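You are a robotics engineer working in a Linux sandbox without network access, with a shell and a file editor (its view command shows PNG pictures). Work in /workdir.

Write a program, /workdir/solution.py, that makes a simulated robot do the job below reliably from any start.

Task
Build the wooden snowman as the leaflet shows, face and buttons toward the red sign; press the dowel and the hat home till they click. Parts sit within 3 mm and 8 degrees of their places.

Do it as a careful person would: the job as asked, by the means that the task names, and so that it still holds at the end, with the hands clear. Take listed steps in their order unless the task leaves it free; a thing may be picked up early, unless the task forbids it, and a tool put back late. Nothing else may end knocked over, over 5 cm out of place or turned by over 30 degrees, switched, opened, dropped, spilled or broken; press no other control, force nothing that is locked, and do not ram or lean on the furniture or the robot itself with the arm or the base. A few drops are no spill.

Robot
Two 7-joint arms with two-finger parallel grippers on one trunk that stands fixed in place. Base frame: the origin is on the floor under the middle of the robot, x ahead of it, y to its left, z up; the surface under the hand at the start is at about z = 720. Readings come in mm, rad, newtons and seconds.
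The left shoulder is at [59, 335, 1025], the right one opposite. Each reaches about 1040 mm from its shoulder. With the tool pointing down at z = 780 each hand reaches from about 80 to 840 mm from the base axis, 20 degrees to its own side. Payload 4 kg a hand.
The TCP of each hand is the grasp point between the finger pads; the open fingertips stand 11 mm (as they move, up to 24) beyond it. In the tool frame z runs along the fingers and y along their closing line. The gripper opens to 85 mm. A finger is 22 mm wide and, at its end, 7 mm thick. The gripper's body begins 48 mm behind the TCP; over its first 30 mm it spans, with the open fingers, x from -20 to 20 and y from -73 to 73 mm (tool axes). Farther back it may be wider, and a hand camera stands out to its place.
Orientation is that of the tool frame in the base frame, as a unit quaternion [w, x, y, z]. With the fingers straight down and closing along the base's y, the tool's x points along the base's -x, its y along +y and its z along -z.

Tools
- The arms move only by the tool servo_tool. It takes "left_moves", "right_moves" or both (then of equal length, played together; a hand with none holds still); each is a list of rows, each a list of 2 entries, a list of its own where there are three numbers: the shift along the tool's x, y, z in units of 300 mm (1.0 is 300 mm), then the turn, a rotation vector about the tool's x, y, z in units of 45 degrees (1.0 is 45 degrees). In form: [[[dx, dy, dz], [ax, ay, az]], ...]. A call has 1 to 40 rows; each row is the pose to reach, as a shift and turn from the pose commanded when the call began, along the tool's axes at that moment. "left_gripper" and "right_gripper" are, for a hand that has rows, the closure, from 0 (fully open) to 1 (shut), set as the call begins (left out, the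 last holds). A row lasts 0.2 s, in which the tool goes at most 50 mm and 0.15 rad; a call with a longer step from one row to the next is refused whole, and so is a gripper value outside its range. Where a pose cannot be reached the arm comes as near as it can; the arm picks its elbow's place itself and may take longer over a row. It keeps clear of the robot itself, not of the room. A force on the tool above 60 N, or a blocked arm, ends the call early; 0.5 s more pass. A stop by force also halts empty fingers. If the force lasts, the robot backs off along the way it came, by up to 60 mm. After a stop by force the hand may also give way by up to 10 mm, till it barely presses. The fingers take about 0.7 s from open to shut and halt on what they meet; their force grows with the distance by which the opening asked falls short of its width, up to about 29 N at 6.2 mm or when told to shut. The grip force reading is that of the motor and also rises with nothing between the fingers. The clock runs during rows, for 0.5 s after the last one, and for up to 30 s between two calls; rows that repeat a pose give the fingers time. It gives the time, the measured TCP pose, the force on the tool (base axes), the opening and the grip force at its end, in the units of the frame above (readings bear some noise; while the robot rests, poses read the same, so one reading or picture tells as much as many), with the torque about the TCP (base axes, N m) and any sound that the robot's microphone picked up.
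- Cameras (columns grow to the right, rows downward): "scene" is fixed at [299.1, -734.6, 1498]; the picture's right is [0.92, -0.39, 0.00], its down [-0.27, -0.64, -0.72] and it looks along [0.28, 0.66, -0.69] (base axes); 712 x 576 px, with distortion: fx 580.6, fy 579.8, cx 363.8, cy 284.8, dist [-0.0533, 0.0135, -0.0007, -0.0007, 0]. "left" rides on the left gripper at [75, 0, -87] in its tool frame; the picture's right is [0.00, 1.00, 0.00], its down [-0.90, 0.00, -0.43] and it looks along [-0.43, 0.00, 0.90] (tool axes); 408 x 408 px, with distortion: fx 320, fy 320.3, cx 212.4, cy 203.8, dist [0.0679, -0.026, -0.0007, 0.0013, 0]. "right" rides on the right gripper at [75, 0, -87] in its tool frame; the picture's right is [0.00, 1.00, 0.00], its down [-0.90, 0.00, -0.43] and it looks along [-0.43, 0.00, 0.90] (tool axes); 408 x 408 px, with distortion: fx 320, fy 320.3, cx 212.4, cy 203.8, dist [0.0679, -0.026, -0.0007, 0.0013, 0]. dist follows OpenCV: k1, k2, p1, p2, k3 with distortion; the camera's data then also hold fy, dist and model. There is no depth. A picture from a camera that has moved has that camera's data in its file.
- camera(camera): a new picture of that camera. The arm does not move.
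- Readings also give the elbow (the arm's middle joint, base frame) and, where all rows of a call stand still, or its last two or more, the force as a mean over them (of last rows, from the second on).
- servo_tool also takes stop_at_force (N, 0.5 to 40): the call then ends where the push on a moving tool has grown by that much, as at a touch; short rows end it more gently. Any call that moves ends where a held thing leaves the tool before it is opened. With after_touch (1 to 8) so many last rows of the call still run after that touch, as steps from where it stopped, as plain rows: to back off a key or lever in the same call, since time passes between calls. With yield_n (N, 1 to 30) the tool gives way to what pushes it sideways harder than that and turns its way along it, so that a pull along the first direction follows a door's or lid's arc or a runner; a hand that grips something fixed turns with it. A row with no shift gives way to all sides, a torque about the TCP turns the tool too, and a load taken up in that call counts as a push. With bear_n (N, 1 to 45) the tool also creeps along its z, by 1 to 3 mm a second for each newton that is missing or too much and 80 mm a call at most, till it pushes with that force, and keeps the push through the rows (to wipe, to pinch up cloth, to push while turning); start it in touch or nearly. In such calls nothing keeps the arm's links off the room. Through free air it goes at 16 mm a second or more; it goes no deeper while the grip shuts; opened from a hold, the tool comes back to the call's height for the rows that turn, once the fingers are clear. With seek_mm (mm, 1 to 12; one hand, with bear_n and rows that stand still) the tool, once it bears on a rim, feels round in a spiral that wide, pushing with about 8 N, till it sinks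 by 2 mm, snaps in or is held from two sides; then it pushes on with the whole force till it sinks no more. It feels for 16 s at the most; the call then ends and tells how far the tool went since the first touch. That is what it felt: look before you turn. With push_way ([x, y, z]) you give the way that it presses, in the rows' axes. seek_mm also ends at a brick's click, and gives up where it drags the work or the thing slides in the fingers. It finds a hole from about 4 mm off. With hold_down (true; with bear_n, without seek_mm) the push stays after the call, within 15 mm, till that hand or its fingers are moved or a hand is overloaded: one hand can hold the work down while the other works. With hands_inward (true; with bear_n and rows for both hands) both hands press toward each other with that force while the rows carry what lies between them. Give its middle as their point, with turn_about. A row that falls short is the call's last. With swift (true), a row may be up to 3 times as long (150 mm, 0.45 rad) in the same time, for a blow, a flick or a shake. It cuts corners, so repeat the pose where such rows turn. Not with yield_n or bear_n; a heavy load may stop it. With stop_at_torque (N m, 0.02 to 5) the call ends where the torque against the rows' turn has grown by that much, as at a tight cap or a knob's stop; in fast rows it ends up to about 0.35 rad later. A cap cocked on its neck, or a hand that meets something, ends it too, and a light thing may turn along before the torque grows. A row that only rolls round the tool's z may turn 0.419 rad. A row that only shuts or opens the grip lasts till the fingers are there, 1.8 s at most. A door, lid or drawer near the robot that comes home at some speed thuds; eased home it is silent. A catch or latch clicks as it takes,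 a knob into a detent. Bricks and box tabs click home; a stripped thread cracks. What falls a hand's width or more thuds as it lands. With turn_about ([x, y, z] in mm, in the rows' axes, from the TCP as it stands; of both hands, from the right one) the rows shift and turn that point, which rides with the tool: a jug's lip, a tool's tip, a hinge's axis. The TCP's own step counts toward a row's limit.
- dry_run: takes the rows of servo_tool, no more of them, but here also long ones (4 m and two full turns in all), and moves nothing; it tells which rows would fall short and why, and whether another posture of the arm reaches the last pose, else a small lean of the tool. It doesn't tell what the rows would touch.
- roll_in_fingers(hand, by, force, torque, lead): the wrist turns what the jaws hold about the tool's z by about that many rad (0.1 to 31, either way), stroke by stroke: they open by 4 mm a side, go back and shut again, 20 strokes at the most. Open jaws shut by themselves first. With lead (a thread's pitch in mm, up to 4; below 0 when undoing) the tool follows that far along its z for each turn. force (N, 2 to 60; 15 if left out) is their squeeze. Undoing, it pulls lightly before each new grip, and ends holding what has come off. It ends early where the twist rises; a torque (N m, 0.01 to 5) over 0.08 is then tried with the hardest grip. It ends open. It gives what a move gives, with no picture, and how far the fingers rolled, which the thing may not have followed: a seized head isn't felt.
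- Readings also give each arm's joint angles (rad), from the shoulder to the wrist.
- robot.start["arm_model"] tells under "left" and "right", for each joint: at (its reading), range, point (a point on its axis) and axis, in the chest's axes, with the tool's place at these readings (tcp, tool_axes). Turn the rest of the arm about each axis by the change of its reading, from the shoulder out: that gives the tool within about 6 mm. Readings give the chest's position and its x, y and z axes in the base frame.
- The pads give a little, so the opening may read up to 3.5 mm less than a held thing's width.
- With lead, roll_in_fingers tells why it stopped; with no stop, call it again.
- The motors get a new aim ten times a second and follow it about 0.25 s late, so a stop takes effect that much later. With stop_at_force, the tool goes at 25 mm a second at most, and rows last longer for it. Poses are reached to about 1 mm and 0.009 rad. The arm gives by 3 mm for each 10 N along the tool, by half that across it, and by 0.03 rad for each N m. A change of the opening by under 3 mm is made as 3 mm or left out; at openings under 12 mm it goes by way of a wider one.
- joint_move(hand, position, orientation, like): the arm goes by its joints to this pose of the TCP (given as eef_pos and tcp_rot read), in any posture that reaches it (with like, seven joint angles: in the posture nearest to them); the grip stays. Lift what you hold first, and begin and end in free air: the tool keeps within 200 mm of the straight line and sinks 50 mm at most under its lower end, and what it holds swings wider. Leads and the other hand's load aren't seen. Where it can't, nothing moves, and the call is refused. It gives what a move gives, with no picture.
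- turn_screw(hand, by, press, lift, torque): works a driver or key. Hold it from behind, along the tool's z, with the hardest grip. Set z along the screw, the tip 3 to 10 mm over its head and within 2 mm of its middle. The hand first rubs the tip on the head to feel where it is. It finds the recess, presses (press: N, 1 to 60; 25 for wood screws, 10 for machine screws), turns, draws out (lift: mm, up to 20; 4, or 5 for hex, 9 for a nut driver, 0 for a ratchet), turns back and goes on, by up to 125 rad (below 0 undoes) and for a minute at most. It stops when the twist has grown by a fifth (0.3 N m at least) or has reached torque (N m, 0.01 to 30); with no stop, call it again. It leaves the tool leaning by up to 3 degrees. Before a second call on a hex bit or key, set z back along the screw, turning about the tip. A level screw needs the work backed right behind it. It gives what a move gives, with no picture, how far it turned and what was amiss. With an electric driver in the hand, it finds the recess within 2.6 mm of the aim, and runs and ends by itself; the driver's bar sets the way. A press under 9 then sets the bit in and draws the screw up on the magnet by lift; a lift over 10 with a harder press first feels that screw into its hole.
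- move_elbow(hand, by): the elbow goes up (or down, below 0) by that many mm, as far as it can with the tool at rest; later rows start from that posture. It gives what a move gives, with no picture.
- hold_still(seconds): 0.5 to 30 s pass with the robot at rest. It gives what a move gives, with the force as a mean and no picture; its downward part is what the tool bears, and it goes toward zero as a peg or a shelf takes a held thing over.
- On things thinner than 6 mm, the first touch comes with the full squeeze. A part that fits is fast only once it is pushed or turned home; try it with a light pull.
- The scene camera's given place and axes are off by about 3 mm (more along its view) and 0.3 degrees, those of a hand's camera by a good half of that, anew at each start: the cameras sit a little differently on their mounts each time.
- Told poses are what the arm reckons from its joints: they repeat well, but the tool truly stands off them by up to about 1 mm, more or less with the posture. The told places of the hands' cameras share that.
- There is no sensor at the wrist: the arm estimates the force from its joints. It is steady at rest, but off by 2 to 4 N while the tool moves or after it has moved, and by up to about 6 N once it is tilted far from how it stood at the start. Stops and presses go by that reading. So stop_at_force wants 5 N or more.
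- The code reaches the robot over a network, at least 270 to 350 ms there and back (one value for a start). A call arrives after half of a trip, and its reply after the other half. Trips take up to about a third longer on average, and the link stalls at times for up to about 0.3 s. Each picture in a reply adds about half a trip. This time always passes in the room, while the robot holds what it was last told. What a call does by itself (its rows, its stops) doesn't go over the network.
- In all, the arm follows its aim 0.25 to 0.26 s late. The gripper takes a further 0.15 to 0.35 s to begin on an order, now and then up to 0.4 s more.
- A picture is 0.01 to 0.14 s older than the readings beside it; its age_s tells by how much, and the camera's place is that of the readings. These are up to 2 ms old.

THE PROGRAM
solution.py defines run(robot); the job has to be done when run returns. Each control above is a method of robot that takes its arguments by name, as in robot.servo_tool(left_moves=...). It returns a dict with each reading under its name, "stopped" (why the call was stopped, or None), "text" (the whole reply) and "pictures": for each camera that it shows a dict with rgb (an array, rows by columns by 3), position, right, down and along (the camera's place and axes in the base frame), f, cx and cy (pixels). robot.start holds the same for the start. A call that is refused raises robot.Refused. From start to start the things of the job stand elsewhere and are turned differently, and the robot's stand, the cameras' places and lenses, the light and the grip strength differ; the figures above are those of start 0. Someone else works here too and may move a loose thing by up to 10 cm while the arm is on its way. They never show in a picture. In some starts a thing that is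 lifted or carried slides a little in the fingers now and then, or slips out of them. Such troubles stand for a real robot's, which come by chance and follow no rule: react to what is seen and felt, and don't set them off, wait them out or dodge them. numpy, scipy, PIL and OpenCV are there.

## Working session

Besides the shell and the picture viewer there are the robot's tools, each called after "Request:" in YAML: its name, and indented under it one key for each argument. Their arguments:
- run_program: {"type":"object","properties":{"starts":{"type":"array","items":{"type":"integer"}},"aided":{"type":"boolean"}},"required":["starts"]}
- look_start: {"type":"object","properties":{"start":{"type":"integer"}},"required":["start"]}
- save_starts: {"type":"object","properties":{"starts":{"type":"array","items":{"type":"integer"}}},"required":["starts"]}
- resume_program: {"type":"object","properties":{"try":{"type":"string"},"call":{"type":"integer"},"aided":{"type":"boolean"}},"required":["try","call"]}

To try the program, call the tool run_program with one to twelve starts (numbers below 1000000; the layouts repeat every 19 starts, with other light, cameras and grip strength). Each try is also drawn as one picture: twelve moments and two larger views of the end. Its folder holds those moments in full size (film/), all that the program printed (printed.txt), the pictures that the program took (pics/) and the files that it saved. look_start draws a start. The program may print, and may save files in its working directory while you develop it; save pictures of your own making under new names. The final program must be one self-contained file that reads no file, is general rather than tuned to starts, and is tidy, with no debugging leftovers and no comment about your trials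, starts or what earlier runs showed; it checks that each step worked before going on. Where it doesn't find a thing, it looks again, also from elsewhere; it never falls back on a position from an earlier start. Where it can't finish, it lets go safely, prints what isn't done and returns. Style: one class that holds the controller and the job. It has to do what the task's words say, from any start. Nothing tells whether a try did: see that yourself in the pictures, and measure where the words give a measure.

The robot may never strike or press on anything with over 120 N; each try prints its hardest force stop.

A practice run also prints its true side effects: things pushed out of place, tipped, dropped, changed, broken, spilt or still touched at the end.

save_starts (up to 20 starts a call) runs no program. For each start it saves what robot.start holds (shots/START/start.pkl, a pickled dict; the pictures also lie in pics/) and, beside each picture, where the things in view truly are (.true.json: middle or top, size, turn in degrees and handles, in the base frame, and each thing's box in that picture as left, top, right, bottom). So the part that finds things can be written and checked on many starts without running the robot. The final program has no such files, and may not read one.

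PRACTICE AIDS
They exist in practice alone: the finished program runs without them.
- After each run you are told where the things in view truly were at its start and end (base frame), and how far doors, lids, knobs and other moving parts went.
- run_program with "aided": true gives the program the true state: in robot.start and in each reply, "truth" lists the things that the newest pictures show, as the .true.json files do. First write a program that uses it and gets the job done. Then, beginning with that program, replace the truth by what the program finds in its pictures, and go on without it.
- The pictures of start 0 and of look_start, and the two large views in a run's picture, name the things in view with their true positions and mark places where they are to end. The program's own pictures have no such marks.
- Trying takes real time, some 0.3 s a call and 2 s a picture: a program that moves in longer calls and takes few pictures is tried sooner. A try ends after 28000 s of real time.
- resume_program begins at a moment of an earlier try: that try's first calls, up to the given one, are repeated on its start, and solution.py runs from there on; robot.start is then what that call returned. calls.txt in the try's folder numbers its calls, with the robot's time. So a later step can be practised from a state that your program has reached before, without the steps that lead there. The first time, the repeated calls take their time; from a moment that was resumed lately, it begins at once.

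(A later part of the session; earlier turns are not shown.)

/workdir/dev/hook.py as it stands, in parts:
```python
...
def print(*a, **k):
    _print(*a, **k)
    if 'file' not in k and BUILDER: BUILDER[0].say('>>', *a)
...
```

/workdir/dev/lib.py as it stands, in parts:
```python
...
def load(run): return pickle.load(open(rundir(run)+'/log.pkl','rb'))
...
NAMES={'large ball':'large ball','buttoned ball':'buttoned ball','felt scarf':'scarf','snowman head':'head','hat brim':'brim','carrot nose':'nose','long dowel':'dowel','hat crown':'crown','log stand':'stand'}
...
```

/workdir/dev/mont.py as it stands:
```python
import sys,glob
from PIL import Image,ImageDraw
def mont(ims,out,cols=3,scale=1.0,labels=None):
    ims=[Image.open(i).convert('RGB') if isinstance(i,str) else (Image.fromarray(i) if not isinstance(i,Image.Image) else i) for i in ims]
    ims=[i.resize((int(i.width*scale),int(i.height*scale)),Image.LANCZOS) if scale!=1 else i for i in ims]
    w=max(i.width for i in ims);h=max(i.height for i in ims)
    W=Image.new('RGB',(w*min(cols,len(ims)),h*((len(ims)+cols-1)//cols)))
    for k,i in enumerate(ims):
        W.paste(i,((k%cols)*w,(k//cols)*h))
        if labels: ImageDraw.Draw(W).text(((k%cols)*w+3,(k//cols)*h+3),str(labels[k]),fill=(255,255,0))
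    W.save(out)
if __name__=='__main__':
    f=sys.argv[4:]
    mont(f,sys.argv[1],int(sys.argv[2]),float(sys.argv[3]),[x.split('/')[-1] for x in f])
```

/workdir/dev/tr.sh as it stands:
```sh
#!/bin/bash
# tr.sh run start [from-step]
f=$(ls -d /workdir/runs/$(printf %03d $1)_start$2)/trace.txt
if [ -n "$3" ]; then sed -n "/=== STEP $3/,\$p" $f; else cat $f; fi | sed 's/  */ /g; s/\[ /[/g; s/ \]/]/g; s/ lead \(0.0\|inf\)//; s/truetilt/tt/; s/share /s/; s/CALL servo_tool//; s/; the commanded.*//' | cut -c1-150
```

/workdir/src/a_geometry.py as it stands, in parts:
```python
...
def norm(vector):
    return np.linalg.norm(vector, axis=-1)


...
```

```bash
cd /workdir; for s in 39 40 41 42 43 44 45 46 47 48 50; do echo "== $s"; dev/tr.sh 46 $s nose | grep -E "pushed (nose|twigs)|inspect nose . 2|watch|snap" | head -20; done
```

```text
== 39
[315 644s] inspect nose l 2 [535.6 205.5 742.6] az -74.1 tilt 89.9 s0.98 err [0.6 0.5 0.6] yaw 0.1 tt 0
[342 698s] inspect nose l 2 [501.2 80.4 732.8] az 166.6 tilt 90.3 s0.98 err [1.2 0.4 1.8] yaw 0.1 tt 0
[359 742s] watch head l 1 [595.8 -66.3 853.5] az 177.8 tilt 0.5 s0.78 err [-0.2 -1.3 -0.5] yaw -1.2 tt 0
[378 772s] pushed nose short -7.1 clicks 2
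[382 777s] pushed nose short -10.8 clicks 2
[395 806s] inspect nose r 2 [567.5 -65.7 853.8] az 80.2 tilt 89.8 s0.97 err [0.5 -0.7 -0.2] yaw -1.2 tt 60
[400 823s] pushed nose short 65.7 clicks 2
[408 846s] inspect nose r 2 [569.9 -64.5 854.5] az -16.1 tilt 88.4 s0.98 err [-0.1 -0.5 0.5] yaw -0.1 tt 60
[429 895s] watch buttoned ball r 1 [596.3 -65.2 810.5] az -179.0 tilt 0.2 s0.93 err [0.3 -0.2 -0.5] yaw -0.0 tt 0
[487 1012s] watch buttoned ball l 1 [595.3 -66.3 811.9] az -178.7 tilt 0.6 s0.91 err [-0.7 -0.3 0.9] yaw 0.3 tt 0
[526 1092s] pushed twigs short -1.1 clicks 2
[558 1170s] inspect nose r 2 [568.4 -66.5 853.9] az 0.9 tilt 88.5 s0.98 err [0.4 -0.5 -0.1] yaw -0.1 tt 60
== 40
[334 688s] inspect nose l 2 [535.8 205.8 742.4] az 0.4 tilt 89.3 s0.99 err [0.8 0.8 0.4] yaw -0.0 tt 0
[361 739s] inspect nose l 2 [500.9 81.1 732.3] az 142.8 tilt 90.4 s0.98 err [0.9 1.1 1.3] yaw 0.1 tt 0
[377 781s] watch head l 1 [595.9 -64.2 852.5] az 178.3 tilt 0.5 s0.80 err [-0.1 -1.2 -1.5] yaw -0.7 tt 0
[395 812s] pushed nose short -2.4 clicks 2
[401 820s] pushed nose short -6.4 clicks 2
[405 825s] pushed nose short -11.0 clicks 2
[420 866s] inspect nose r 2 [567.7 -62.9 853.8] az 161.9 tilt 91.6 s1.00 err [-0.3 0.1 -0.2] yaw -0.5 tt 60
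[423 874s] pushed nose short 65.5 clicks 2
[432 898s] inspect nose r 2 [569.3 -63.2 853.8] az -21.2 tilt 88.9 s0.97 err [0.3 -0.2 -0.2] yaw -0.5 tt 58
[453 952s] watch buttoned ball r 1 [597. -63.6 810.3] az -179.5 tilt 0.3 s0.89 err [1. -0.6 -0.7] yaw 0.5 tt 0
[511 1076s] watch buttoned ball l 1 [596. -63.9 811.1] az 178.5 tilt 0.7 s0.91 err [0. 0.1 0.1] yaw 0.5 tt 0
[551 1162s] pushed twigs short -1.6 clicks 2
[587 1262s] inspect nose r 2 [566.1 -63.1 853.5] az 176.8 tilt 91.6 s0.92 err [0.1 -0.1 -0.5] yaw 0.0 tt 60
== 41
[371 768s] inspect nose l 2 [584.9 155.3 743.3] az 170.0 tilt 90.8 s0.94 err [-0.1 0.3 1.3] yaw 0.6 tt 0
[398 817s] inspect nose l 2 [540.2 19.7 731.3] az 4.0 tilt 89.3 s0.99 err [-0.8 -0.3 -0.7] yaw -0.3 tt 0
[414 858s] watch head l 1 [645.3 -115.5 853.1] az 179.9 tilt 0.5 s0.84 err [-0.7 -0.5 -0.9] yaw -1.1 tt 0
[435 892s] pushed nose short -3.2 clicks 2
[441 900s] pushed nose short -6.6 clicks 2
[444 903s] pushed nose short -13.4 clicks 2
[457 933s] inspect nose r 2 [619.2 -113.9 854.1] az 42.2 tilt 89.5 s0.96 err [0.2 0.1 0.1] yaw -0.5 tt 59
[460 946s] pushed nose short 65.7 clicks 2
[470 973s] inspect nose r 2 [620.1 -114.3 854.6] az -18.6 tilt 88.9 s1.00 err [0.1 -0.3 0.6] yaw -0.3 tt 60
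[493 1028s] watch buttoned ball r 1 [645.3 -114.2 811.6] az 179.9 tilt 0.3 s0.93 err [-0.7 0.8 0.6] yaw -0.1 tt 0
[550 1140s] watch buttoned ball l 1 [645.1 -115.3 809.7] az -178.1 tilt 0.1 s0.87 err [0.1 -0.3 -1.3] yaw -0.1 tt 0
[594 1225s] pushed twigs short -1.8 clicks 2
[628 1311s] inspect nose r 2 [618.9 -114.1 854.7] az -3.2 tilt 88.8 s1.00 err [0.9 -0.1 0.7] yaw 0.4 tt 60
== 42
[364 723s] inspect nose l 2 [586.3 154.2 742.7] az 57.7 tilt 89.9 s1.00 err [1.3 -0.8 0.7] yaw -0.1 tt 0
[390 774s] inspect nose l 2 [540.5 21.6 732.] az 121.0 tilt 90.1 s0.99 err [1.5 -0.4 1.] yaw 0.5 tt 0
[406 816s] watch head l 1 [646.4 -118.8 854.3] az 179.2 tilt 0.8 s0.66 err [0.4 -3.8 0.3] yaw -0.8 tt 0
[425 847s] pushed nose short -7.0 clicks 2
[429 852s] pushed nose short -10.7 clicks 2
[442 882s] inspect nose r 2 [618. -116.3 853.] az 176.7 tilt 92.0 s0.97 err [1. -2.3 -1.] yaw 0.3 tt 59
[447 899s] pushed nose short 65.6 clicks 2
[456 923s] inspect nose r 2 [619.8 -115.1 854.7] az 4.0 tilt 88.5 s1.00 err [0.8 -1.1 0.7] yaw -0.2 tt 61
[477 972s] watch buttoned ball r 1 [646.6 -117. 811.8] az -178.0 tilt 0.2 s0.92 err [0.6 -2. 0.8] yaw -0.0 tt 0
[535 1086s] watch buttoned ball l 1 [646.1 -116.6 809.8] az -179.1 tilt 0.3 s0.91 err [0.1 -0.6 -1.2] yaw -0.1 tt 0
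[580 1180s] pushed twigs short -0.8 clicks 2
[613 1272s] inspect nose r 2 [620.4 -116.4 854.6] az -7.6 tilt 89.0 s1.00 err [0.4 -1.4 0.6] yaw 0.4 tt 60
== 43
[379 752s] inspect nose l 2 [534.6 204.6 742.8] az 5.7 tilt 88.4 s0.96 err [-0.4 -0.4 0.8] yaw -0.7 tt 0
[404 796s] inspect nose l 2 [500.1 80.7 731.4] az -88.5 tilt 90.0 s0.99 err [-0.9 -0.3 0.4] yaw -0.2 tt 0
[423 851s] watch head l 1 [592.8 -65. 854.2] az 179.1 tilt 0.9 s0.64 err [-1.2 -1. 0.2] yaw -0.9 tt 0
[441 880s] pushed nose short -6.2 clicks 2
[445 886s] pushed nose short -10.9 clicks 2
[458 916s] inspect nose r 2 [565. -64. 853.4] az -166.6 tilt 92.5 s0.97 err [1. 0. -0.6] yaw 0.5 tt 60
[463 934s] pushed nose short 65.6 clicks 2
[471 957s] inspect nose r 2 [567.1 -64.5 853.7] az -14.2 tilt 88.9 s1.00 err [1.1 -0.5 -0.3] yaw 0.2 tt 62
[494 1017s] watch buttoned ball r 1 [592.8 -65.1 811.4] az 179.1 tilt 0.3 s0.92 err [-1.2 -1.1 0.4] yaw 0.1 tt 0
[552 1140s] watch buttoned ball l 1 [592.9 -65.6 810.4] az 179.0 tilt 0.6 s0.92 err [-0.1 -0.6 -0.6] yaw 0.0 tt 0
[595 1230s] pushed twigs short -1.1 clicks 2
[633 1337s] inspect nose r 2 [566.7 -64. 853.6] az -13.4 tilt 88.9 s0.96 err [0.7 -0. -0.4] yaw 0.6 tt 60
== 44
[344 696s] inspect nose l 2 [535.1 306. 741.8] az -5.8 tilt 89.3 s0.96 err [0.1 1. -0.2] yaw 0.1 tt 0
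[371 757s] inspect nose l 2 [500.9 180.8 731.4] az 26.9 tilt 89.0 s0.97 err [0.9 0.8 0.4] yaw 0.1 tt 0
[389 804s] watch head l 1 [595.4 34.1 852.6] az -180.0 tilt 0.6 s0.83 err [-0.6 -0.9 -1.4] yaw -1.0 tt 0
[409 836s] pushed nose short -2.2 clicks 2
[416 845s] pushed nose short -2.1 clicks 2
[423 854s] pushed nose short -2.9 clicks 2
[429 862s] pushed nose short -6.3 clicks 2
[433 867s] pushed nose short -8.9 clicks 2
[446 903s] inspect nose l 2 [564.7 34.4 852.5] az -159.4 tilt 92.7 s0.95 err [0.7 1.4 -0.5] yaw 0.7 tt 59
[449 910s] pushed nose short 65.5 clicks 2
[458 933s] inspect nose l 2 [569.4 34.1 854.1] az -85.4 tilt 89.9 s1.00 err [1.4 1.1 0.1] yaw -0.4 tt 60
[478 983s] watch buttoned ball r 1 [596. 34.9 809.7] az 177.5 tilt 0.6 s0.89 err [-0. -0.1 -1.3] yaw 0.5 tt 0
[538 1123s] watch buttoned ball l 1 [595.5 34.4 810.5] az 176.0 tilt 0.4 s0.90 err [-0.5 0.4 -0.5] yaw 0.0 tt 0
[582 1221s] pushed twigs short -2.1 clicks 2
[640 1402s] inspect nose l 2 [568.5 35.2 853.6] az -28.9 tilt 87.9 s1.00 err [0.5 0.2 -0.4] yaw -0.3 tt 60
[676 1500s] inspect nose l 2 [568.6 35.6 853.2] az -25.7 tilt 88.5 s0.89 err [0.6 0.6 -0.8] yaw -0.1 tt 60
== 45
[410 834s] inspect nose l 2 [535.5 255. 741.6] az -12.1 tilt 89.7 s1.00 err [0.5 0. -0.4] yaw 0.0 tt 0
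[438 883s] inspect nose l 2 [499.8 120.3 731.6] az 110.9 tilt 90.2 s0.99 err [0.8 0.3 0.6] yaw 0.4 tt 0
[457 926s] inspect nose r 2 [572.6 -19.2 854.8] az -178.6 tilt 91.2 s0.46 err [18.6 -79.2 122.8] yaw 19.4 tt 139
[470 957s] inspect nose l 2 [554. 59.8 731.1] az 161.5 tilt 91.4 s1.00 err [0. -0.2 -0.9] yaw 0.2 tt 139
[487 1006s] watch head r 1 [594.5 -14. 852.7] az -178.7 tilt 0.5 s0.75 err [-0.5 1. -1.3] yaw 0.3 tt 0
[508 1040s] pushed nose short -2.7 clicks 2
[515 1049s] pushed nose short -7.3 clicks 2
[518 1053s] pushed nose short -9.0 clicks 2
[531 1083s] inspect nose r 2 [565.4 -13.3 853.5] az 54.5 tilt 89.6 s0.93 err [1.4 -0.3 -0.5] yaw 0.1 tt 89
[534 1090s] pushed nose short 65.4 clicks 2
[543 1113s] inspect nose r 2 [568.7 -12. 853.6] az 0.9 tilt 89.1 s1.00 err [0.7 -1. -0.4] yaw 0.3 tt 90
[566 1171s] watch buttoned ball r 1 [595.4 -14.5 810.] az 172.5 tilt 0.4 s0.89 err [0.4 -0.5 -1.] yaw 0.5 tt 0
[632 1310s] watch buttoned ball l 1 [594.9 -15.6 810.8] az 171.6 tilt 0.4 s0.94 err [-0.1 -0.6 -0.2] yaw -0.4 tt 0
[747 1524s] watch buttoned ball l 1 [594.9 -14.2 811.6] az 178.6 tilt 0.7 s0.95 err [-0.1 -0.2 0.6] yaw -0.4 tt 0
[791 1621s] pushed twigs short -1.7 clicks 2
[845 1767s] inspect nose r 2 [569. -16.2 854.] az 16.7 tilt 88.5 s0.93 err [-0. -0.2 0.] yaw -0.9 tt 90
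[908 1947s] inspect nose r 2 [568.1 -15.1 853.6] az -3.8 tilt 89.3 s0.95 err [1.1 -1.1 -0.4] yaw -0.6 tt 90
[948 2070s] inspect nose r 2 [567.5 -14.7 853.7] az -28.8 tilt 89.4 s1.00 err [0.5 -0.7 -0.3] yaw -0.4 tt 90
== 46
[342 685s] inspect nose l 2 [535.8 205. 742.1] az 3.8 tilt 89.3 s0.99 err [0.8 -0. 0.1] yaw 0.1 tt 0
[367 729s] inspect nose l 2 [500.2 78.4 729.9] az -1.0 tilt 89.3 s1.00 err [0.2 -0.6 -1.1] yaw -0.6 tt 0
[384 770s] watch head l 1 [595. -63.9 853.2] az 178.9 tilt 0.3 s0.88 err [0. -0.9 -0.8] yaw -0.1 tt 0
[402 797s] pushed nose short -3.3 clicks 2
[409 806s] pushed nose short -3.2 clicks 2
[416 815s] pushed nose short -3.0 clicks 2
[422 822s] pushed nose short -6.2 clicks 2
[426 827s] pushed nose short -9.9 clicks 2
[438 851s] inspect nose r 2 [564.7 -66.2 853.8] az 177.9 tilt 97.8 s0.76 err [0.7 -2.2 0.8] yaw -5.4 tt 60
[441 858s] pushed nose short 65.1 clicks 2
[450 881s] inspect nose r 2 [567.7 -62.8 853.6] az -178.4 tilt 90.5 s0.97 err [-0.3 0.2 -0.4] yaw -0.1 tt 59
[489 969s] watch buttoned ball r 1 [595.3 -62.8 809.2] az -176.7 tilt 0.5 s0.88 err [0.3 -0.8 -1.8] yaw -0.7 tt 0
[547 1090s] watch buttoned ball l 1 [594.2 -63. 811.7] az -177.9 tilt 0.3 s0.96 err [-0.8 0. 0.7] yaw 0.1 tt 0
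[587 1176s] pushed twigs short -1.9 clicks 2
[641 1334s] inspect nose r 2 [567.5 -62.5 854.8] az 38.2 tilt 88.4 s0.86 err [0.5 -0.5 0.8] yaw 1.7 tt 60
[678 1446s] inspect nose r 2 [568.1 -61.9 854.3] az 20.3 tilt 87.9 s0.87 err [1.1 0.1 0.3] yaw 2.5 tt 60
== 47
[389 826s] inspect nose l 2 [536. 205.3 742.3] az -4.3 tilt 89.4 s0.96 err [1. 0.3 0.3] yaw -0.1 tt 0
[414 870s] inspect nose l 2 [500.2 81.9 731.6] az 163.3 tilt 90.3 s0.99 err [1.2 -0.1 0.6] yaw 0.2 tt 0
[433 921s] watch head r 1 [595.3 -63.9 853.8] az 179.7 tilt 0.4 s0.83 err [0.3 1.1 -0.2] yaw -0.3 tt 0
[446 944s]  None ['heard: snap']
[453 955s] pushed nose short -7.0 clicks 3
[456 959s] pushed nose short -13.0 clicks 3
[469 992s] inspect nose r 2 [568.1 -65.2 854.9] az -2.7 tilt 89.0 s0.99 err [0.1 -1.2 0.9] yaw 0.0 tt 60
[472 999s] pushed nose short 65.5 clicks 3
[481 1022s] inspect nose r 2 [568.7 -65.4 854.4] az 4.2 tilt 88.8 s0.95 err [-0.3 -1.4 0.4] yaw -0.1 tt 60
[504 1087s] watch buttoned ball r 1 [594.4 -67.3 810.8] az -178.6 tilt 0.2 s0.91 err [0.4 -2.3 -0.2] yaw 0.4 tt 0
[562 1218s] watch buttoned ball l 1 [594.5 -65.7 811.8] az -179.1 tilt 0.7 s0.92 err [-0.5 0.3 0.8] yaw -0.1 tt 0
== 48
[346 724s] inspect nose l 2 [585.7 204.3 742.6] az -89.2 tilt 90.0 s0.95 err [0.7 -0.7 0.6] yaw -0.1 tt 0
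[373 778s] inspect nose l 2 [539.5 79.3 730.5] az 174.4 tilt 90.3 s0.98 err [0.5 -0.7 -0.5] yaw 0.3 tt 0
[387 812s] watch head r 1 [644.5 -68.1 854.7] az -179.6 tilt 0.6 s0.87 err [-0.5 -1.1 0.7] yaw 1.4 tt 0
[405 840s] pushed nose short -6.4 clicks 2
[410 846s] pushed nose short -12.4 clicks 2
[422 872s] inspect nose r 2 [617.9 -67.5 854.3] az 21.6 tilt 87.2 s1.00 err [-0.1 0.5 -0.7] yaw 0.3 tt 66
[427 889s] pushed nose short 65.5 clicks 2
[435 911s] inspect nose r 2 [618.4 -67.3 854.1] az 35.1 tilt 88.2 s1.00 err [0.4 0.7 0.1] yaw 0.4 tt 61
[456 958s] watch buttoned ball r 1 [644.5 -66. 810.5] az -178.4 tilt 0.2 s0.94 err [-0.5 -0. -0.5] yaw 0.6 tt 0
[513 1069s] watch buttoned ball l 1 [644.9 -67.4 810.6] az -178.3 tilt 0.6 s0.90 err [-0.1 -0.4 -0.4] yaw -0.3 tt 0
[557 1155s] pushed twigs short -1.8 clicks 2
[627 1353s] inspect nose r 2 [617.3 -66.7 855.1] az 80.9 tilt 89.9 s0.90 err [0.3 -0.7 1.1] yaw -3.5 tt 60
[663 1466s] inspect nose r 2 [617.3 -66.2 854.7] az -81.8 tilt 89.8 s0.97 err [0.3 -0.2 0.7] yaw -2.4 tt 60
== 50
[337 680s] inspect nose l 2 [535.7 155. 741.7] az -20.3 tilt 89.5 s0.97 err [0.7 -0. -0.3] yaw -0.4 tt 0
[362 729s] inspect nose l 2 [500.2 20.2 731.9] az -90.5 tilt 90.0 s0.99 err [1.2 0.2 0.9] yaw 0.2 tt 0
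[379 771s] watch head l 1 [594.9 -114.6 853.9] az -179.3 tilt 0.5 s0.79 err [-0.1 0.4 -0.1] yaw -1.3 tt 0
[396 799s] pushed nose short -6.7 clicks 2
[400 804s] pushed nose short -13.6 clicks 2
[413 837s] inspect nose r 2 [567.9 -115. 854.4] az -1.8 tilt 89.2 s0.99 err [-0.1 1. 0.4] yaw -0.1 tt 59
[418 856s] pushed nose short 65.6 clicks 2
[426 878s] inspect nose r 2 [569.1 -115.5 854.2] az 55.0 tilt 89.7 s0.99 err [1.1 0.5 0.2] yaw 0.5 tt 60
[447 928s] watch buttoned ball r 1 [595.1 -115.7 810.6] az -179.6 tilt 0.4 s0.90 err [0.1 -0.7 -0.4] yaw 0.4 tt 0
[505 1051s] watch buttoned ball l 1 [593.3 -115.9 811.6] az -179.0 tilt 0.1 s0.95 err [-1.7 0.1 0.6] yaw 0.0 tt 0
[547 1142s] pushed twigs short -2.7 clicks 2
[604 1303s] inspect nose r 2 [566.7 -113.8 854.5] az 30.6 tilt 88.9 s0.99 err [-0.3 1.2 0.5] yaw 0.8 tt 60
[638 1396s] inspect nose r 2 [566.7 -114.6 854.] az 17.9 tilt 88.8 s0.94 err [-0.3 0.4 -0.] yaw 0.1 tt 60
```

```bash
cd /workdir; cat dev/yaws.py dev/pick.py dev/calls.py; cat dev/hook.py; cat dev/lib.py
```

```text
# yaws.py run:start : true yaws and places as the job goes on (only changes)
exec(open('/workdir/dev/lib.py').read())
L=load(sys.argv[1]); last={}
for e in L:
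    out=[]
    for t in e['truth'] or []:
        n=NAMES.get(t['name'])
        if n in ('stand','buttoned ball','scarf','head','crown') and (n=='stand' or t['centre'][2]>790):
            v=(t['centre'][0],t['centre'][1],t['yaw'] if n!='crown' else 0)
            if n not in last or abs(np.subtract(v,last[n])).max()>1.5: out.append(f"{n} {v[0]:.0f},{v[1]:.0f} y{v[2]:.0f}"); last[n]=v
    if out: print(e['n'],e['tag'],[f[0] for f in e['fits']][:1],'|',' | '.join(out))
# pick.py run:start,n [run:start,n ...] : overlays of the logged fits at these calls; 'f' suffix = full picture
exec(open('/workdir/dev/lib.py').read())
ims=[];lab=[];C={}
for a in sys.argv[1:]:
    r,n=a.split(','); full=n.endswith('f'); n=int(n.rstrip('f'))
    if r not in C: C[r]=load(r)
    e=min(C[r],key=lambda e:abs(e['n']-n)); v=mkview(e)
    fits=[(Record(**f[3]) if f[3] else PARTS[f[0]],f[1]) for f in e["fits"] if f[0]!="stand" or len(e["fits"])==1]
    if fits and not full: ims.append(overlay(v,fits,400))
    else:
        im=cv2.resize(u8(v.image),(400,400),interpolation=cv2.INTER_AREA)
        for p,T in fits:
            for u in project(v,carried(T,outline(p,T,v)[0]))*400/408: cv2.circle(im,tuple(int(x) for x in (u*16).round()),8,(0,255,0),-1,cv2.LINE_AA,4)
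        ims.append(im)
    lab.append(f"{r} {e['n']} {e['hand'][0]} {e['tag']} "+' '.join(f'{f[0][:4]}{f[2]:.2f}' for f in e['fits']))
mont(ims,'/workdir/v/a.png',min(4,len(ims)),1,lab)
# calls.py run first last hand
exec(open('/workdir/dev/lib.py').read())
C=pickle.load(open(rundir(sys.argv[1])+'/calls.pkl','rb')); lo,hi=int(sys.argv[2]),int(sys.argv[3])
for n,name,k,aim,fn,r in C:
    if lo<=n<=hi and name!='camera':
        h='left' if 'left_moves' in k or k.get('hand')=='left' else 'right'
        T=tl(r|{'pictures':{}},h)
        print(n,fn[:8],h[0],k.get(h+'_moves'),f"{r['clock']:.0f}",'at',place(T).round(1),'rot',turn_of(T@inverse(aim[h])).round(1),'prevaim-at',(place(aim[h])-place(T)).round(1),'F',np.array(r[h+'_ft_force']),'w',r[h+'_gripper_width'],r[h+'_finger_force'])


# ================= DEV HOOK =================
import pickle, time, traceback, sys
np.set_printoptions(suppress=True, linewidth=200, precision=2)
class Spy:
    def __init__(s, robot):
        s._r = robot; s.start = robot.start; s.Refused = robot.Refused; s.n = 0; s.truth = robot.start.get('truth'); s.pic = None; s.calls = []
    def __getattr__(s, name):
        f = getattr(s._r, name)
        def g(**k):
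            s.n += 1
            try: r = f(**k)
            except s.Refused as e:
                print('   REFUSED', name, str(e)[:200]); raise
            if 'truth' in r and name == 'camera': s.truth = r['truth']
            if name == 'camera': s.pic = r['pictures'][k['camera']]
            else:
                extra = [l for l in r['text'].split('\n') if 'short' in l or not l.startswith(('left', 'right', 'chest', 'clock', 'stopped', 'truth'))]
                if extra or r['stopped']: BUILDER[0].say('   CALL', name, r['stopped'], [e[:200] for e in extra])
            s.calls.append((s.n, name, {a: (len(b) if a.endswith('moves') else b) for a, b in k.items()}, BUILDER[0].aim.copy(), sys._getframe(3).f_code.co_name, {a: b for a, b in r.items() if a not in ('pictures', 'text', 'truth')}))
            return r
        return g
TRUE={'large ball':'large ball','buttoned ball':'buttoned ball','scarf':'felt scarf','head':'snowman head','brim':'hat brim','nose':'carrot nose','dowel':'long dowel','crown':'hat crown','stand':'log stand','left twig':'twig arm','right twig':'twig arm'}
class Dev(SnowmanBuilder):
    def __init__(s, robot):
        s.log = []; s.tag = ''; s.out = open('trace.txt', 'w'); s.states = {}
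        super().__init__(robot)
    def say(s, *a):
        print(f"[{s.robot.n} {s.readings['clock']:.0f}s]", *a, file=s.out, flush=True)
    def picture(s, hand):
        v = super().picture(hand)
        f = sys._getframe(1); tag = s.tag or (f.f_back if f.f_code.co_name == 'look' else f).f_code.co_name
        s.log.append(dict(tag=tag, n=s.robot.n, hand=hand, pic=s.robot.pic, tool=v.tool, mount=s.mount[hand], opening=s.opening(hand), gains=s.gains[hand], truth=s.robot.truth, where=dict(s.where), built=list(s.built), held={h: l and dict(vars(l)) for h, l in s.held.items()}, joints=s.joints(hand), fits=[]))
        v.log = s.log[-1]
        return v
    def true(s, name):
        return [t for t in (s.robot.truth or []) if name in t['name']]
    def trace(s, name, frame, share, lead, views, model=None):
        views[-1].log['fits'].append((name, frame, share, vars(model) if model else None))
        T = sorted(s.true(TRUE[name]), key=lambda t: norm(np.array(t['centre']) - place(frame)))
        tr = ''
        if T:
            t = T[0]; c = np.array(t['centre'], float) - (Z * 7 if name == 'stand' else 0)
            yaw = bearing(frame[:3, 2]) if name in PLUGGED else bearing(frame[:3, 0]) + 90
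            tr = f"err {(place(frame) - c).round(1)} yaw {wrapped(yaw - t['yaw']):.1f} truetilt {t['tilt']}"
        s.say(sys._getframe(1).f_code.co_name, name, views[-1].hand[0], len(views), place(frame).round(1), f"az {bearing(frame[:3, 0]):.1f} tilt {math.degrees(math.acos(np.clip(frame[2, 2], -1, 1))):.1f} share {share:.2f} lead {lead:.1f}", tr)
    def trace_push(s, name, short):
        s.say('  pushed', name, f'short {short:.1f} clicks {s.clicks}')
    def trace_plan(s, name, p):
        d = lambda T: f"az {bearing(T[:3, 2]):.0f} tilt {math.degrees(math.acos(np.clip(-T[2, 2], -1, 1))):.0f} camaz {bearing(T[:3, 0]):.0f}"
        s.say('PLAN', name, p.hand, f'cost {p.cost:.0f}', 'pick', d(s.where[name] @ inverse(p.grip)), 'put', d(p.target @ inverse(p.grip)), place(p.target).round(), f'yaw {bearing(p.target[:3, 0]):.0f}', 'grip', place(p.grip).round(1))
    def do_step(s, name):
        s.states[name + "'" * sum(k.rstrip("'") == name for k in s.states)] = (s.robot.n, pickle.dumps({k: v for k, v in vars(s).items() if k not in ('robot', 'log', 'out', 'states', 'tag')}))
        s.say('=== STEP', name)
        ok = super().do_step(name)
        s.say('=== DONE' if ok else '=== FAILED', name)
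        s.dump()
        return ok
    @contextlib.contextmanager
    def attempt(s, what):
        with super().attempt(what):
            try: yield
            except RuntimeError: raise
            except LookupError as e:
                if type(e) is not LookupError: s.say('>> BUG', traceback.format_exc())
                else: s.say('   at', [f.name for f in traceback.extract_tb(e.__traceback__)][1:])
                raise
            except Exception:
                s.say('>> BUG', traceback.format_exc()); raise
    def dump(s):
        s.states['end'] = (s.robot.n, pickle.dumps({k: v for k, v in vars(s).items() if k not in ('robot', 'log', 'out', 'states', 'tag')}))
        pickle.dump(s.log, open('log.pkl', 'wb')); pickle.dump(s.robot.calls, open('calls.pkl', 'wb')); pickle.dump(s.states, open('states.pkl', 'wb'))
_print = print
def print(*a, **k):
    _print(*a, **k)
    if 'file' not in k and BUILDER: BUILDER[0].say('>>', *a)
BUILDER = []
def make(robot, state=None):
    if state is None: b = Dev(Spy(robot))
    else:
        import base64
        b = Dev.__new__(Dev); b.robot = Spy(robot); b.log = []; b.tag = ''; b.out = open('trace.txt', 'w'); b.states = {}
        vars(b).update(pickle.loads(base64.b64decode(state)))
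        b.built = set(b.built); vars(b).setdefault('tried', []); vars(b).setdefault('prodded', set()); vars(b).setdefault('handled', 0); [vars(p).setdefault('wide_from', -p.half) for p, _ in b.rests.values()]
    BUILDER[:] = [b]
    return b
import pickle,glob,sys,time,json
for _f in sorted(glob.glob('/workdir/src/[a-d]_*.py')): exec(compile(open(_f).read(),_f,'exec'))
sys.path.insert(0,'/workdir/dev')
from mont import mont
np.set_printoptions(suppress=True,linewidth=200,precision=2)
def campose(p): return pose(p['position'],Rotation.from_matrix(np.column_stack([p['right'],p['down'],p['along']])).as_matrix())
def tl(r,h): return campose(r['pictures'][h])@inverse(MOUNT) if h+'_eef_pos' not in r else pose(r[h+'_eef_pos'],Rotation.from_quat(r[h+'_tcp_rot'],scalar_first=True).as_matrix())
def oldviews(run):
    return {t:make_view(r['pictures'][c],c,tl(r,c),MOUNT,r.get(c+'_gripper_width',85),np.ones(3)) for t,c,r in pickle.load(open(glob.glob(f'/workdir/runs/{run}*')[0]+'/log.pkl','rb')) if c!='scene'}
def overlay(view,items,size=380,zoom=None,showfree=False):
    """items: (part,frame)"""
    P=[project(view,carried(T,outline(p,T,view)[0])) for p,T in items]
    A=np.concatenate(P); H,W=view.free.shape; A=A[(A>0).all(1)&(A<W).all(1)]
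    if not len(A): A=np.array([[0,0],[W,H]])
    c=(A.min(0)+A.max(0))/2; z=zoom or size/(np.ptp(A,axis=0).max()+24)
    M=np.array([[z,0,size/2-z*c[0]],[0,z,size/2-z*c[1]]])
    src=view.image*(1 if not showfree else (0.6+0.4*view.free[...,None]))
    im=cv2.warpAffine(np.clip(src,0,255).astype(np.uint8),M,(size,size),flags=cv2.INTER_CUBIC)
    for p in P:
        for u in p@M[:,:2].T+M[:,2]: cv2.circle(im,tuple(int(x) for x in (u*16).round()),14,(0,255,0),-1,cv2.LINE_AA,4)
    return im
def rundir(run):
    run=str(run)
    if '/' in run: return run
    r,_,st=run.partition(':')
    if r=='-': r=sorted(glob.glob('/workdir/runs/*'))[-1].split('/')[-1][:3]
    return sorted(glob.glob(f'/workdir/runs/{int(r):03d}_start{st or "*"}'))[0]
def load(run): return pickle.load(open(rundir(run)+'/log.pkl','rb'))
def mkview(e,mount=None):
    g=balance(e['pic']['rgb'],e['gains'])
    return make_view(e['pic'],e['hand'],e['tool'],e['mount'] if mount is None else mount,e['opening'],g)
def u8(a): return np.clip(a,0,255).astype(np.uint8)
NAMES={'large ball':'large ball','buttoned ball':'buttoned ball','felt scarf':'scarf','snowman head':'head','hat brim':'brim','carrot nose':'nose','long dowel':'dowel','hat crown':'crown','log stand':'stand'}
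def truth_poses(truth):
    out={}
    for t in truth:
        c=np.array(t['centre'],float); n=NAMES.get(t['name'])
        if t['name']=='twig arm': n='left twig' if t['yaw']>0 else 'right twig'
        if n is None: continue
        T=pose(c)@turn(Z*(t['yaw']-90))
        if t['tilt']>170: T=T@turn(X*180)
        if n in('nose','left twig','right twig'): T=along(c,heading(t['yaw']),Z)
        if n=='stand': T[2,3]-=7; out['sign']=T@SIGN_AT
        if n=='brim': T[2,3]+=.5
        if n=='scarf': T=T@pose((4.5,2.5,0))
        out[n]=T
    return out
RUNS=['8:0']+[f'9:{k}' for k in (2,3,5,7,8,9,11,12,15,16,17)]
def alltruth(L):
    o={}
    for e in L: o={**truth_poses(e['truth']),**o}
    return o
def builder(run, step='end'):
    exec(''.join(open(f).read() for f in sorted(glob.glob('/workdir/src/[e-y]_*.py'))), globals())
    n,blob=pickle.load(open(rundir(run)+'/states.pkl','rb'))[step]
    b=SnowmanBuilder.__new__(SnowmanBuilder); vars(b).update(pickle.loads(blob)); [vars(p).setdefault("wide_from",-p.half) for p,_ in b.rests.values()]; b.trace=lambda *a,**k:None; b.built=set(b.built); vars(b).setdefault('tried',[])
    return b
def at_call(run, n, step='end'):
    """an offline builder as it stood after call n (things as at the last picture before it)"""
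    b=builder(run, step)
    for k,name,kw,aim,fn,r in pickle.load(open(rundir(run)+'/calls.pkl','rb')):
        if k<=n: b.readings.update(r)
    e=[e for e in load(run) if e['n']<=n][-1]
    b.where=dict(e['where']); b.built=set(e['built']); b.held={h:l and Record(**l) for h,l in e['held'].items()}
    b.aim={h:b.tool(h) for h in HANDS}
    b.trace_push=b.trace_plan=b.trace
    return b
def fake(b, verbose=True):
    """lets an offline builder move by the model's kinematics"""
    def put(hand, T, j):
        b.aim[hand]=T; b.readings[hand+'_eef_pos']=place(T); b.readings[hand+'_tcp_rot']=np.roll(Rotation.from_matrix(T[:3,:3]).as_quat(),1); b.readings[hand+'_joint angles']=j
    def servo(hand, path, opening=None, **k):
        j=followed(b.arms[hand], b.joints(hand), path)
        if verbose: print('   servo',hand,len(path),opening,place(path[-1]).round(), 'FAIL' if j is None else f'clear {b.clearance(hand,j,opening).min():.1f}')
        if j is None: return False
        put(hand,path[-1],j[-1])
        if opening is not None: b.readings[hand+'_gripper_width']=opening
        return True
    def swing(hand,goal,posture):
        if verbose: print('   swing',hand,place(goal).round())
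        put(hand,goal,posture); return True
    b.servo=servo; b.swing_over=swing; b.prodded=getattr(b,'prodded',set()); b.trace_push=b.trace_plan=b.trace
    return b
```

```bash
cd /workdir; cat > dev/nosed.py <<'E'
exec(open('/workdir/dev/lib.py').read())
for run in sys.argv[1:]:
    L=load(run); last=None; out=[]
    for e in L:
        t={NAMES.get(x['name']):x for x in e['truth'] or []}
        if 'nose' in t and 'head' in t and t['nose']['centre'][2]>840 and e['held'][e['hand']] is None or ('nose' in t and 'head' in t and t['nose']['centre'][2]>840):
            d=round(float(norm(np.subtract(t['nose']['centre'],t['head']['centre']))))
            if d<36: out.append(f"{e['n']}{e['tag'][:2]}:{d}")
    print(run,' '.join(out))
E
python dev/nosed.py 46:39 46:40 46:41 46:42 46:43 46:44 46:45 46:46 46:47 46:48 46:50; python dev/calls.py 46:47 560 598
```

```text
46:39 389fi:29 392in:29 395in:29 404fi:27 406in:27 408in:27 411in:27 413in:27 417ta:27 424si:28 429wa:28 463fi:28 465in:28 467in:28 469in:28 471in:28 474ta:28 481si:27 487wa:27 517fi:27 519in:27 522in:27 530fi:28 532in:28 535in:28 537in:28 539in:28 543in:28 545in:28 547in:28 549in:28 551in:28 553in:28 555in:28 558in:28 560in:28 562in:28 564in:28 567in:28
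46:40 414fi:29 416in:29 420in:29 428fi:27 430in:27 432in:27 435in:27 437in:27 441ta:27 448si:27 453wa:27 487fi:28 489in:28 491in:28 493in:28 495in:28 498ta:28 505si:28 511wa:28 542fi:28 544in:28 547in:28 555fi:30 557in:30 560in:30 562in:30 564in:30 568in:30 570in:30 572in:30 576in:30 578in:30 582in:30 584in:30 587in:30 589in:30 591in:30 593in:30 596in:30
46:41 451fi:27 454in:27 457in:27 466fi:27 468in:27 470in:27 473in:27 476in:27 481ta:27 488si:27 493wa:27 525fi:27 529in:27 532in:27 534in:27 536in:27 539ta:27 546si:28 550wa:28 585fi:28 587in:28 590in:28 598fi:28 600in:28 603in:28 605in:28 609in:28 611in:28 614in:28 616in:28 620in:28 622in:28 624in:28 626in:28 628in:28 630in:28 632in:28 634in:28 637in:28
46:42 436fi:30 439in:30 442in:30 452fi:27 454in:27 456in:27 459in:27 461in:27 465ta:27 472si:27 477wa:27 510fi:27 513in:27 515in:27 517in:27 519in:27 522ta:27 529si:27 535wa:27 570fi:27 572in:27 576in:27 584fi:27 586in:27 589in:27 592in:27 594in:27 596in:27 599in:27 601in:27 605in:27 607in:27 609in:27 611in:27 613in:27 615in:27 617in:27 619in:27 622in:27
46:43 452fi:30 455in:30 458in:30 467fi:27 469in:27 471in:27 474in:27 476in:27 482ta:27 489si:28 494wa:28 528fi:27 530in:27 532in:27 534in:27 536in:27 539ta:27 546si:27 552wa:27 586fi:27 588in:27 591in:27 599fi:27 601in:27 604in:27 608in:27 612in:27 614in:27 616in:27 618in:27 622in:27 624in:27 628in:27 630in:27 633in:27 635in:27 637in:27 639in:27 642in:27
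46:44 441fi:32 443in:32 446in:32 454fi:28 456in:28 458in:28 460in:28 462in:28 467ta:28 474si:28 478wa:28 508fi:27 510in:27 513in:27 516in:27 518in:27 526ta:27 533si:27 538wa:27 573fi:28 575in:28 577in:28 586fi:27 588in:27 591in:27 593in:27 597in:27 599in:27 601in:27 603in:27 605in:27 609in:27 615ta:27 626fi:28 630in:28 632in:28 634in:28 636in:28 638in:28 640in:28 642in:28 645in:28 649in:28 651in:28 653in:28 657in:28 659in:28 663in:28 665in:28 667in:28 669in:28 671in:28 673in:28 676in:28 678in:28 681in:28 684in:28 687in:28
46:45 526fi:31 528in:31 531in:31 539fi:27 541in:27 543in:27 546in:27 548in:27 554ta:27 561si:27 566wa:27 600fi:27 603in:27 610in:27 612in:27 614in:27 620ta:27 627si:27 632wa:27 683se:27 693fi:27 695in:27 697in:27 700in:27 703in:27 709ta:27 719fi:27 721in:27 725in:27 727fi:27 729in:27 731in:27 734ta:27 741si:27 747wa:27 781fi:28 783in:28 787in:28 795fi:27 797in:27 801in:27 805in:27 808in:27 812ta:27 822fi:27 824in:27 827in:27 829in:27 831in:27 833in:27 835in:27 837in:27 839in:27 841in:27 845in:27 848in:27 852in:27 854in:27 856in:27 862in:27 866in:27 868in:27 870in:27 872in:27 876in:27 881ta:27 893fi:29 895in:29 899in:29 901in:29 904in:29 906in:29 908in:29 911in:29 914in:29 916in:29 919in:29 921in:29 926in:29 929in:29 931in:29 933in:29 937in:29 939in:29 942in:29 946in:29 948in:29 950in:29 953in:29 955in:29 957in:29
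46:46 433fi:32 436in:32 438in:32 446fi:27 448in:27 450in:27 453in:27 455in:27 457fi:27 459in:27 461in:27 463ov:27 465ov:27 467ov:27 469ov:27 471in:27 473in:27 477ta:27 484si:27 489wa:27 519fi:28 521in:28 525in:28 527in:28 529in:28 534ta:28 541si:28 547wa:28 577fi:28 579in:28 583in:28 591fi:28 593in:28 597in:28 601in:28 604in:28 608ta:28 618fi:28 620in:28 622in:28 624in:28 626in:28 628in:28 632in:28 634in:28 636in:28 638in:28 641in:28 643in:28 646in:28 648in:28 651in:28 654in:28 657in:28 661in:28 663in:28 665in:28 669in:28 671in:28 673in:28 675in:28 678in:28 680in:28 683in:28 685in:28 688in:28
46:47 464fi:27 466in:27 469in:27 477fi:27 479in:27 481in:27 484in:27 486in:27 492ta:27 499si:27 504wa:27 537fi:28 539in:28 541in:28 543in:28 545in:28 548ta:28 556si:28 562wa:28 597fi:27 599in:27 602in:27 606fi:27 608in:27 611in:27 613ov:27 617ov:27 619ov:27 621ov:27 624in:27 626in:27 628fi:27 630in:27 632in:27 634fi:27 636in:27 639in:27 641ov:27 643ov:27 645ov:27 647ov:27 649in:27 651in:27 653fi:27 655in:27 657in:27 659fi:27 661in:27 665in:27 667ov:27 669ov:27 671ov:27 673ov:27 675in:27 677in:27 679fi:27 681in:27 683in:27 685fi:27 687in:27 690in:27 692ov:27 694ov:27 696ov:27 698ov:27 700in:27 702in:27 704fi:27 706in:27 708in:27 710fi:27 712in:27 715in:27 717ov:27 719ov:27 721ov:27 723ov:27 725in:27 727in:27 729fi:27 731in:27 734in:27 736fi:27 738in:27 740in:27 742ov:27 744ov:27 746ov:27 748ov:27 750in:27 752in:27
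46:48 418fi:28 420in:28 422in:28 431fi:28 433in:28 435in:28 438in:28 440in:28 444ta:28 451si:28 456wa:28 488fi:27 491in:27 493in:27 495in:27 497in:27 500ta:27 507si:27 513wa:27 547fi:27 549in:27 553in:27 561fi:28 563in:28 566in:28 569in:28 573in:28 575in:28 578in:28 580in:28 584in:28 590fi:28 592in:28 596in:28 602ta:28 613fi:28 615in:28 619in:28 621in:28 623in:28 625in:28 627in:28 630in:28 632in:28 634in:28 638in:28 642in:28 645in:28 647in:28 649in:28 651in:28 655in:28 657in:28 659in:28 661in:28 663in:28 666in:28 668in:28 670in:28 674in:28
46:50 407fi:27 410in:27 413in:27 422fi:28 424in:28 426in:28 429in:28 431in:28 435ta:28 442si:28 447wa:28 481fi:27 483in:27 485in:27 487in:27 489in:27 492ta:27 499si:27 505wa:27 538fi:27 540in:27 543in:27 553fi:28 555in:28 558in:28 561in:28 564in:28 568ta:28 577fi:27 579in:27 583in:27 585in:27 588in:27 590in:27 594in:27 596in:27 599in:27 601in:27 604in:27 606in:27 608in:27 610in:27 612in:27 614in:27 618in:27 620in:27 622in:27 624in:27 628in:27 630in:27 633in:27 635in:27 638in:27 642in:27 644in:27 646in:27 648in:27
560 <genexpr l None 1215 at [ 543.9  -63.  1059.8] rot [-36.3 -60.8  43.3] prevaim-at [-113.9  493.     0.2] F [-1.1  0.   0.2] w 85.0 0.1
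561 <genexpr l 8 1218 at [543.8 -62.6 812.1] rot [-0.1  0.1  0.1] prevaim-at [  0.1  -0.1 247.9] F [-1.8 -1.3  0.9] w 85.0 0.1
563 ready_fi l 4 1220 at [497.3 -57.7 830.9] rot [-0.1  0.1 -0. ] prevaim-at [ 46.6  -5.  -18.6] F [-1.6 -1.3 -0.1] w 85.0 0.1
564 ready_fi l 2 1222 at [497.5 -57.6 830.6] rot [-0.1  0.1 -0. ] prevaim-at [-0.  -0.1 -0.4] F [-1.6 -1.3 -0.1] w 0.0 46.0
565 <genexpr l 11 1226 at [584.1 -54.5 937.6] rot [-24.6  21.2 -22.9] prevaim-at [ -86.6   -3.2 -107.4] F [ 0.2 -0.9  0.8] w 0.0 46.1
566 push l 2 1227 at [584.9 -53.4 933.4] rot [0.1 0.  0.2] prevaim-at [-0.3 -0.9  3.7] F [-1.1  0.   1.2] w 0.0 45.4
567 push l 2 1229 at [584.5 -54.3 929.1] rot [0.  0.  0.3] prevaim-at [0.6 0.2 4. ] F [-0.7  0.2  0.4] w 0.0 46.0
568 push l 2 1230 at [584.6 -54.1 925.1] rot [0.  0.1 0.3] prevaim-at [ 0.4 -0.4  4. ] F [-0.1  0.1  1.6] w 0.0 44.9
569 push l 2 1231 at [584.8 -54.3 923.4] rot [0.  0.1 0.3] prevaim-at [ 0.3 -0.3  1.7] F [-0.5  0.7  1.4] w 0.0 46.0
570 push l 2 1232 at [584.9 -54.3 923.1] rot [-0.1 -0.   0.2] prevaim-at [ 0.1 -0.4  0.3] F [-0.5  0.5  2.6] w 0.0 46.0
571 push l 2 1234 at [584.4 -54.4 923.2] rot [-0.2  0.2 -0.2] prevaim-at [ 0.4 -0.3 -1.3] F [0.3 0.4 4.4] w 0.0 47.0
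572 push l 2 1235 at [584.3 -54.6 923. ] rot [-0.4 -0.3 -0.2] prevaim-at [-0.1  0.3 -2.4] F [-0.4  0.5  6.2] w 0.0 46.5
573 push l 2 1236 at [584.6 -54.6 923. ] rot [-0.5 -0.5 -0.2] prevaim-at [-0.6  0.6 -3.8] F [-0.6  0.5  8. ] w 0.0 47.2
574 push l 2 1238 at [584.8 -54.7 923.1] rot [-0.2 -0.5 -0.2] prevaim-at [-0.9  1.1 -5.1] F [-0.8  0.3 10. ] w 0.0 46.8
575 push l 2 1239 at [584.4 -54.4 923. ] rot [-0.3 -0.7 -0.2] prevaim-at [-0.7  1.3 -6.3] F [-0.4  0.5 10.5] w 0.0 46.4
576 push l 2 1240 at [584.7 -53.9 922.9] rot [-0.6 -1.  -0.3] prevaim-at [-1.3  1.3 -7.4] F [-0.3  0.7 12.4] w 0.0 46.8
577 plug r 2 1242 at [ 595.  -128.4  861.3] rot [-0.6 -0.  -0.2] prevaim-at [ 0.5 -5.4  1.6] F [ 0.2  0.6 -0.7] w 6.6 56.4
578 push r 2 1243 at [ 595.6 -126.7  860. ] rot [-0.1 -0.  -0.2] prevaim-at [-0.2 -1.8  0.7] F [-0.6  0.1 -0.1] w 6.6 56.0
579 push r 2 1244 at [ 595.  -124.1  858.1] rot [-0.1 -0.  -0.2] prevaim-at [ 0.7 -2.4  1.1] F [-1.2 -0.2  0.6] w 6.6 55.6
580 push r 2 1245 at [ 595.6 -122.3  857.4] rot [-0.1 -0.  -0.2] prevaim-at [-0.2 -1.9  0.7] F [-1.2  1.8 -1.5] w 6.6 56.3
581 push r 2 1247 at [ 595.2 -120.2  856.5] rot [-0.1 -0.  -0.2] prevaim-at [ 0.5 -1.7  0.6] F [-0.6  1.1 -1. ] w 6.6 56.2
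582 push r 2 1248 at [ 595.2 -117.7  856.2] rot [-0.1 -0.  -0.2] prevaim-at [ 0.  -1.9  0.1] F [-1.5  0.1 -0.3] w 6.6 56.2
583 push r 2 1249 at [ 595.3 -117.5  856.2] rot [-0.1 -0.  -0.2] prevaim-at [-0.2  0.2 -0.9] F [-1.7 -0.8  0.7] w 6.6 56.2
584 push r 2 1251 at [ 595.4 -117.4  856. ] rot [-0.1 -0.2  0.2] prevaim-at [-0.3  1.1 -1.4] F [-2.  -2.3  2.8] w 6.6 55.8
585 push r 2 1252 at [ 595.3 -117.3  856. ] rot [-0.1 -0.2  0. ] prevaim-at [-1.   1.8 -1.8] F [-1.8 -3.5  3.4] w 6.6 55.8
586 push r 2 1253 at [ 595.  -117.8  855.6] rot [-0.1 -0.2 -0.3] prevaim-at [-0.9  2.9 -1.9] F [-2.2  0.   1.6] w 6.6 55.8
587 push r 2 1254 at [ 595.4 -117.6  855.7] rot [ 0. -0.  0.] prevaim-at [-0.2 -0.2 -1. ] F [-2.8 -1.3  3.4] w 6.6 55.9
588 push r 2 1256 at [ 595.1 -117.   855.9] rot [-0.2  0.1 -0. ] prevaim-at [ 0.2  1.5 -2.3] F [-1.  -4.6  4.1] w 6.6 55.9
589 push r 2 1257 at [ 595.5 -117.5  855.6] rot [-0.2 -0.  -0.3] prevaim-at [-2.1  4.4 -2.7] F [-2.  -0.3  2.1] w 6.6 55.7
590 draw_bac r 2 1259 at [ 594.9 -117.6  854.6] rot [-0.1  0.1 -0. ] prevaim-at [ 0.3  0.2 -0.3] F [-1.   0.5  0. ] w 14.7 0.0
591 draw_bac r 5 1261 at [ 595.6 -144.2  891.6] rot [-0.2  0.  -0. ] prevaim-at [ -0.4  26.8 -37.3] F [-0.4  2.4 -0.5] w 14.7 0.1
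592 pressing l 3 1262 at [584.4 -54.8 923.1] rot [-0.3 -0.4 -0.3] prevaim-at [-1.1  2.6 -8.9] F [-1.   1.4  2. ] w 0.0 46.6
593 pressing l 5 1264 at [585.  -54.2 948. ] rot [ 0.1  0.3 -0.3] prevaim-at [ -0.2  -0.4 -24.9] F [-0.8 -0.3 -0.1] w 0.0 45.9
594 ready_fi r 2 1267 at [ 595.7 -144.1  891.1] rot [-0.1  0.1 -0. ] prevaim-at [ 0.1  0.4 -0.3] F [-0.4  2.3 -0.7] w 85.0 0.1
595 <genexpr l 13 1271 at [ 429.4  430.1 1000.8] rot [23.5 56.5 40.7] prevaim-at [ 155.4 -484.7  -52.7] F [0.4 0.5 0.3] w 0.0 45.6
596 go r 17 1275 at [559.8 -66.6 864.5] rot [-41.  -41.8  81.5] prevaim-at [ 36.  -77.1  26.3] F [ 1.4  1.8 -1.8] w 85.0 0.1
598 <genexpr r 10 1279 at [544.5 -70.  881.4] rot [-46.5 -27.2  38.9] prevaim-at [ 15.4   3.6 -17.4] F [-1.5  3.2 -1.7] w 85.0 0.1
```

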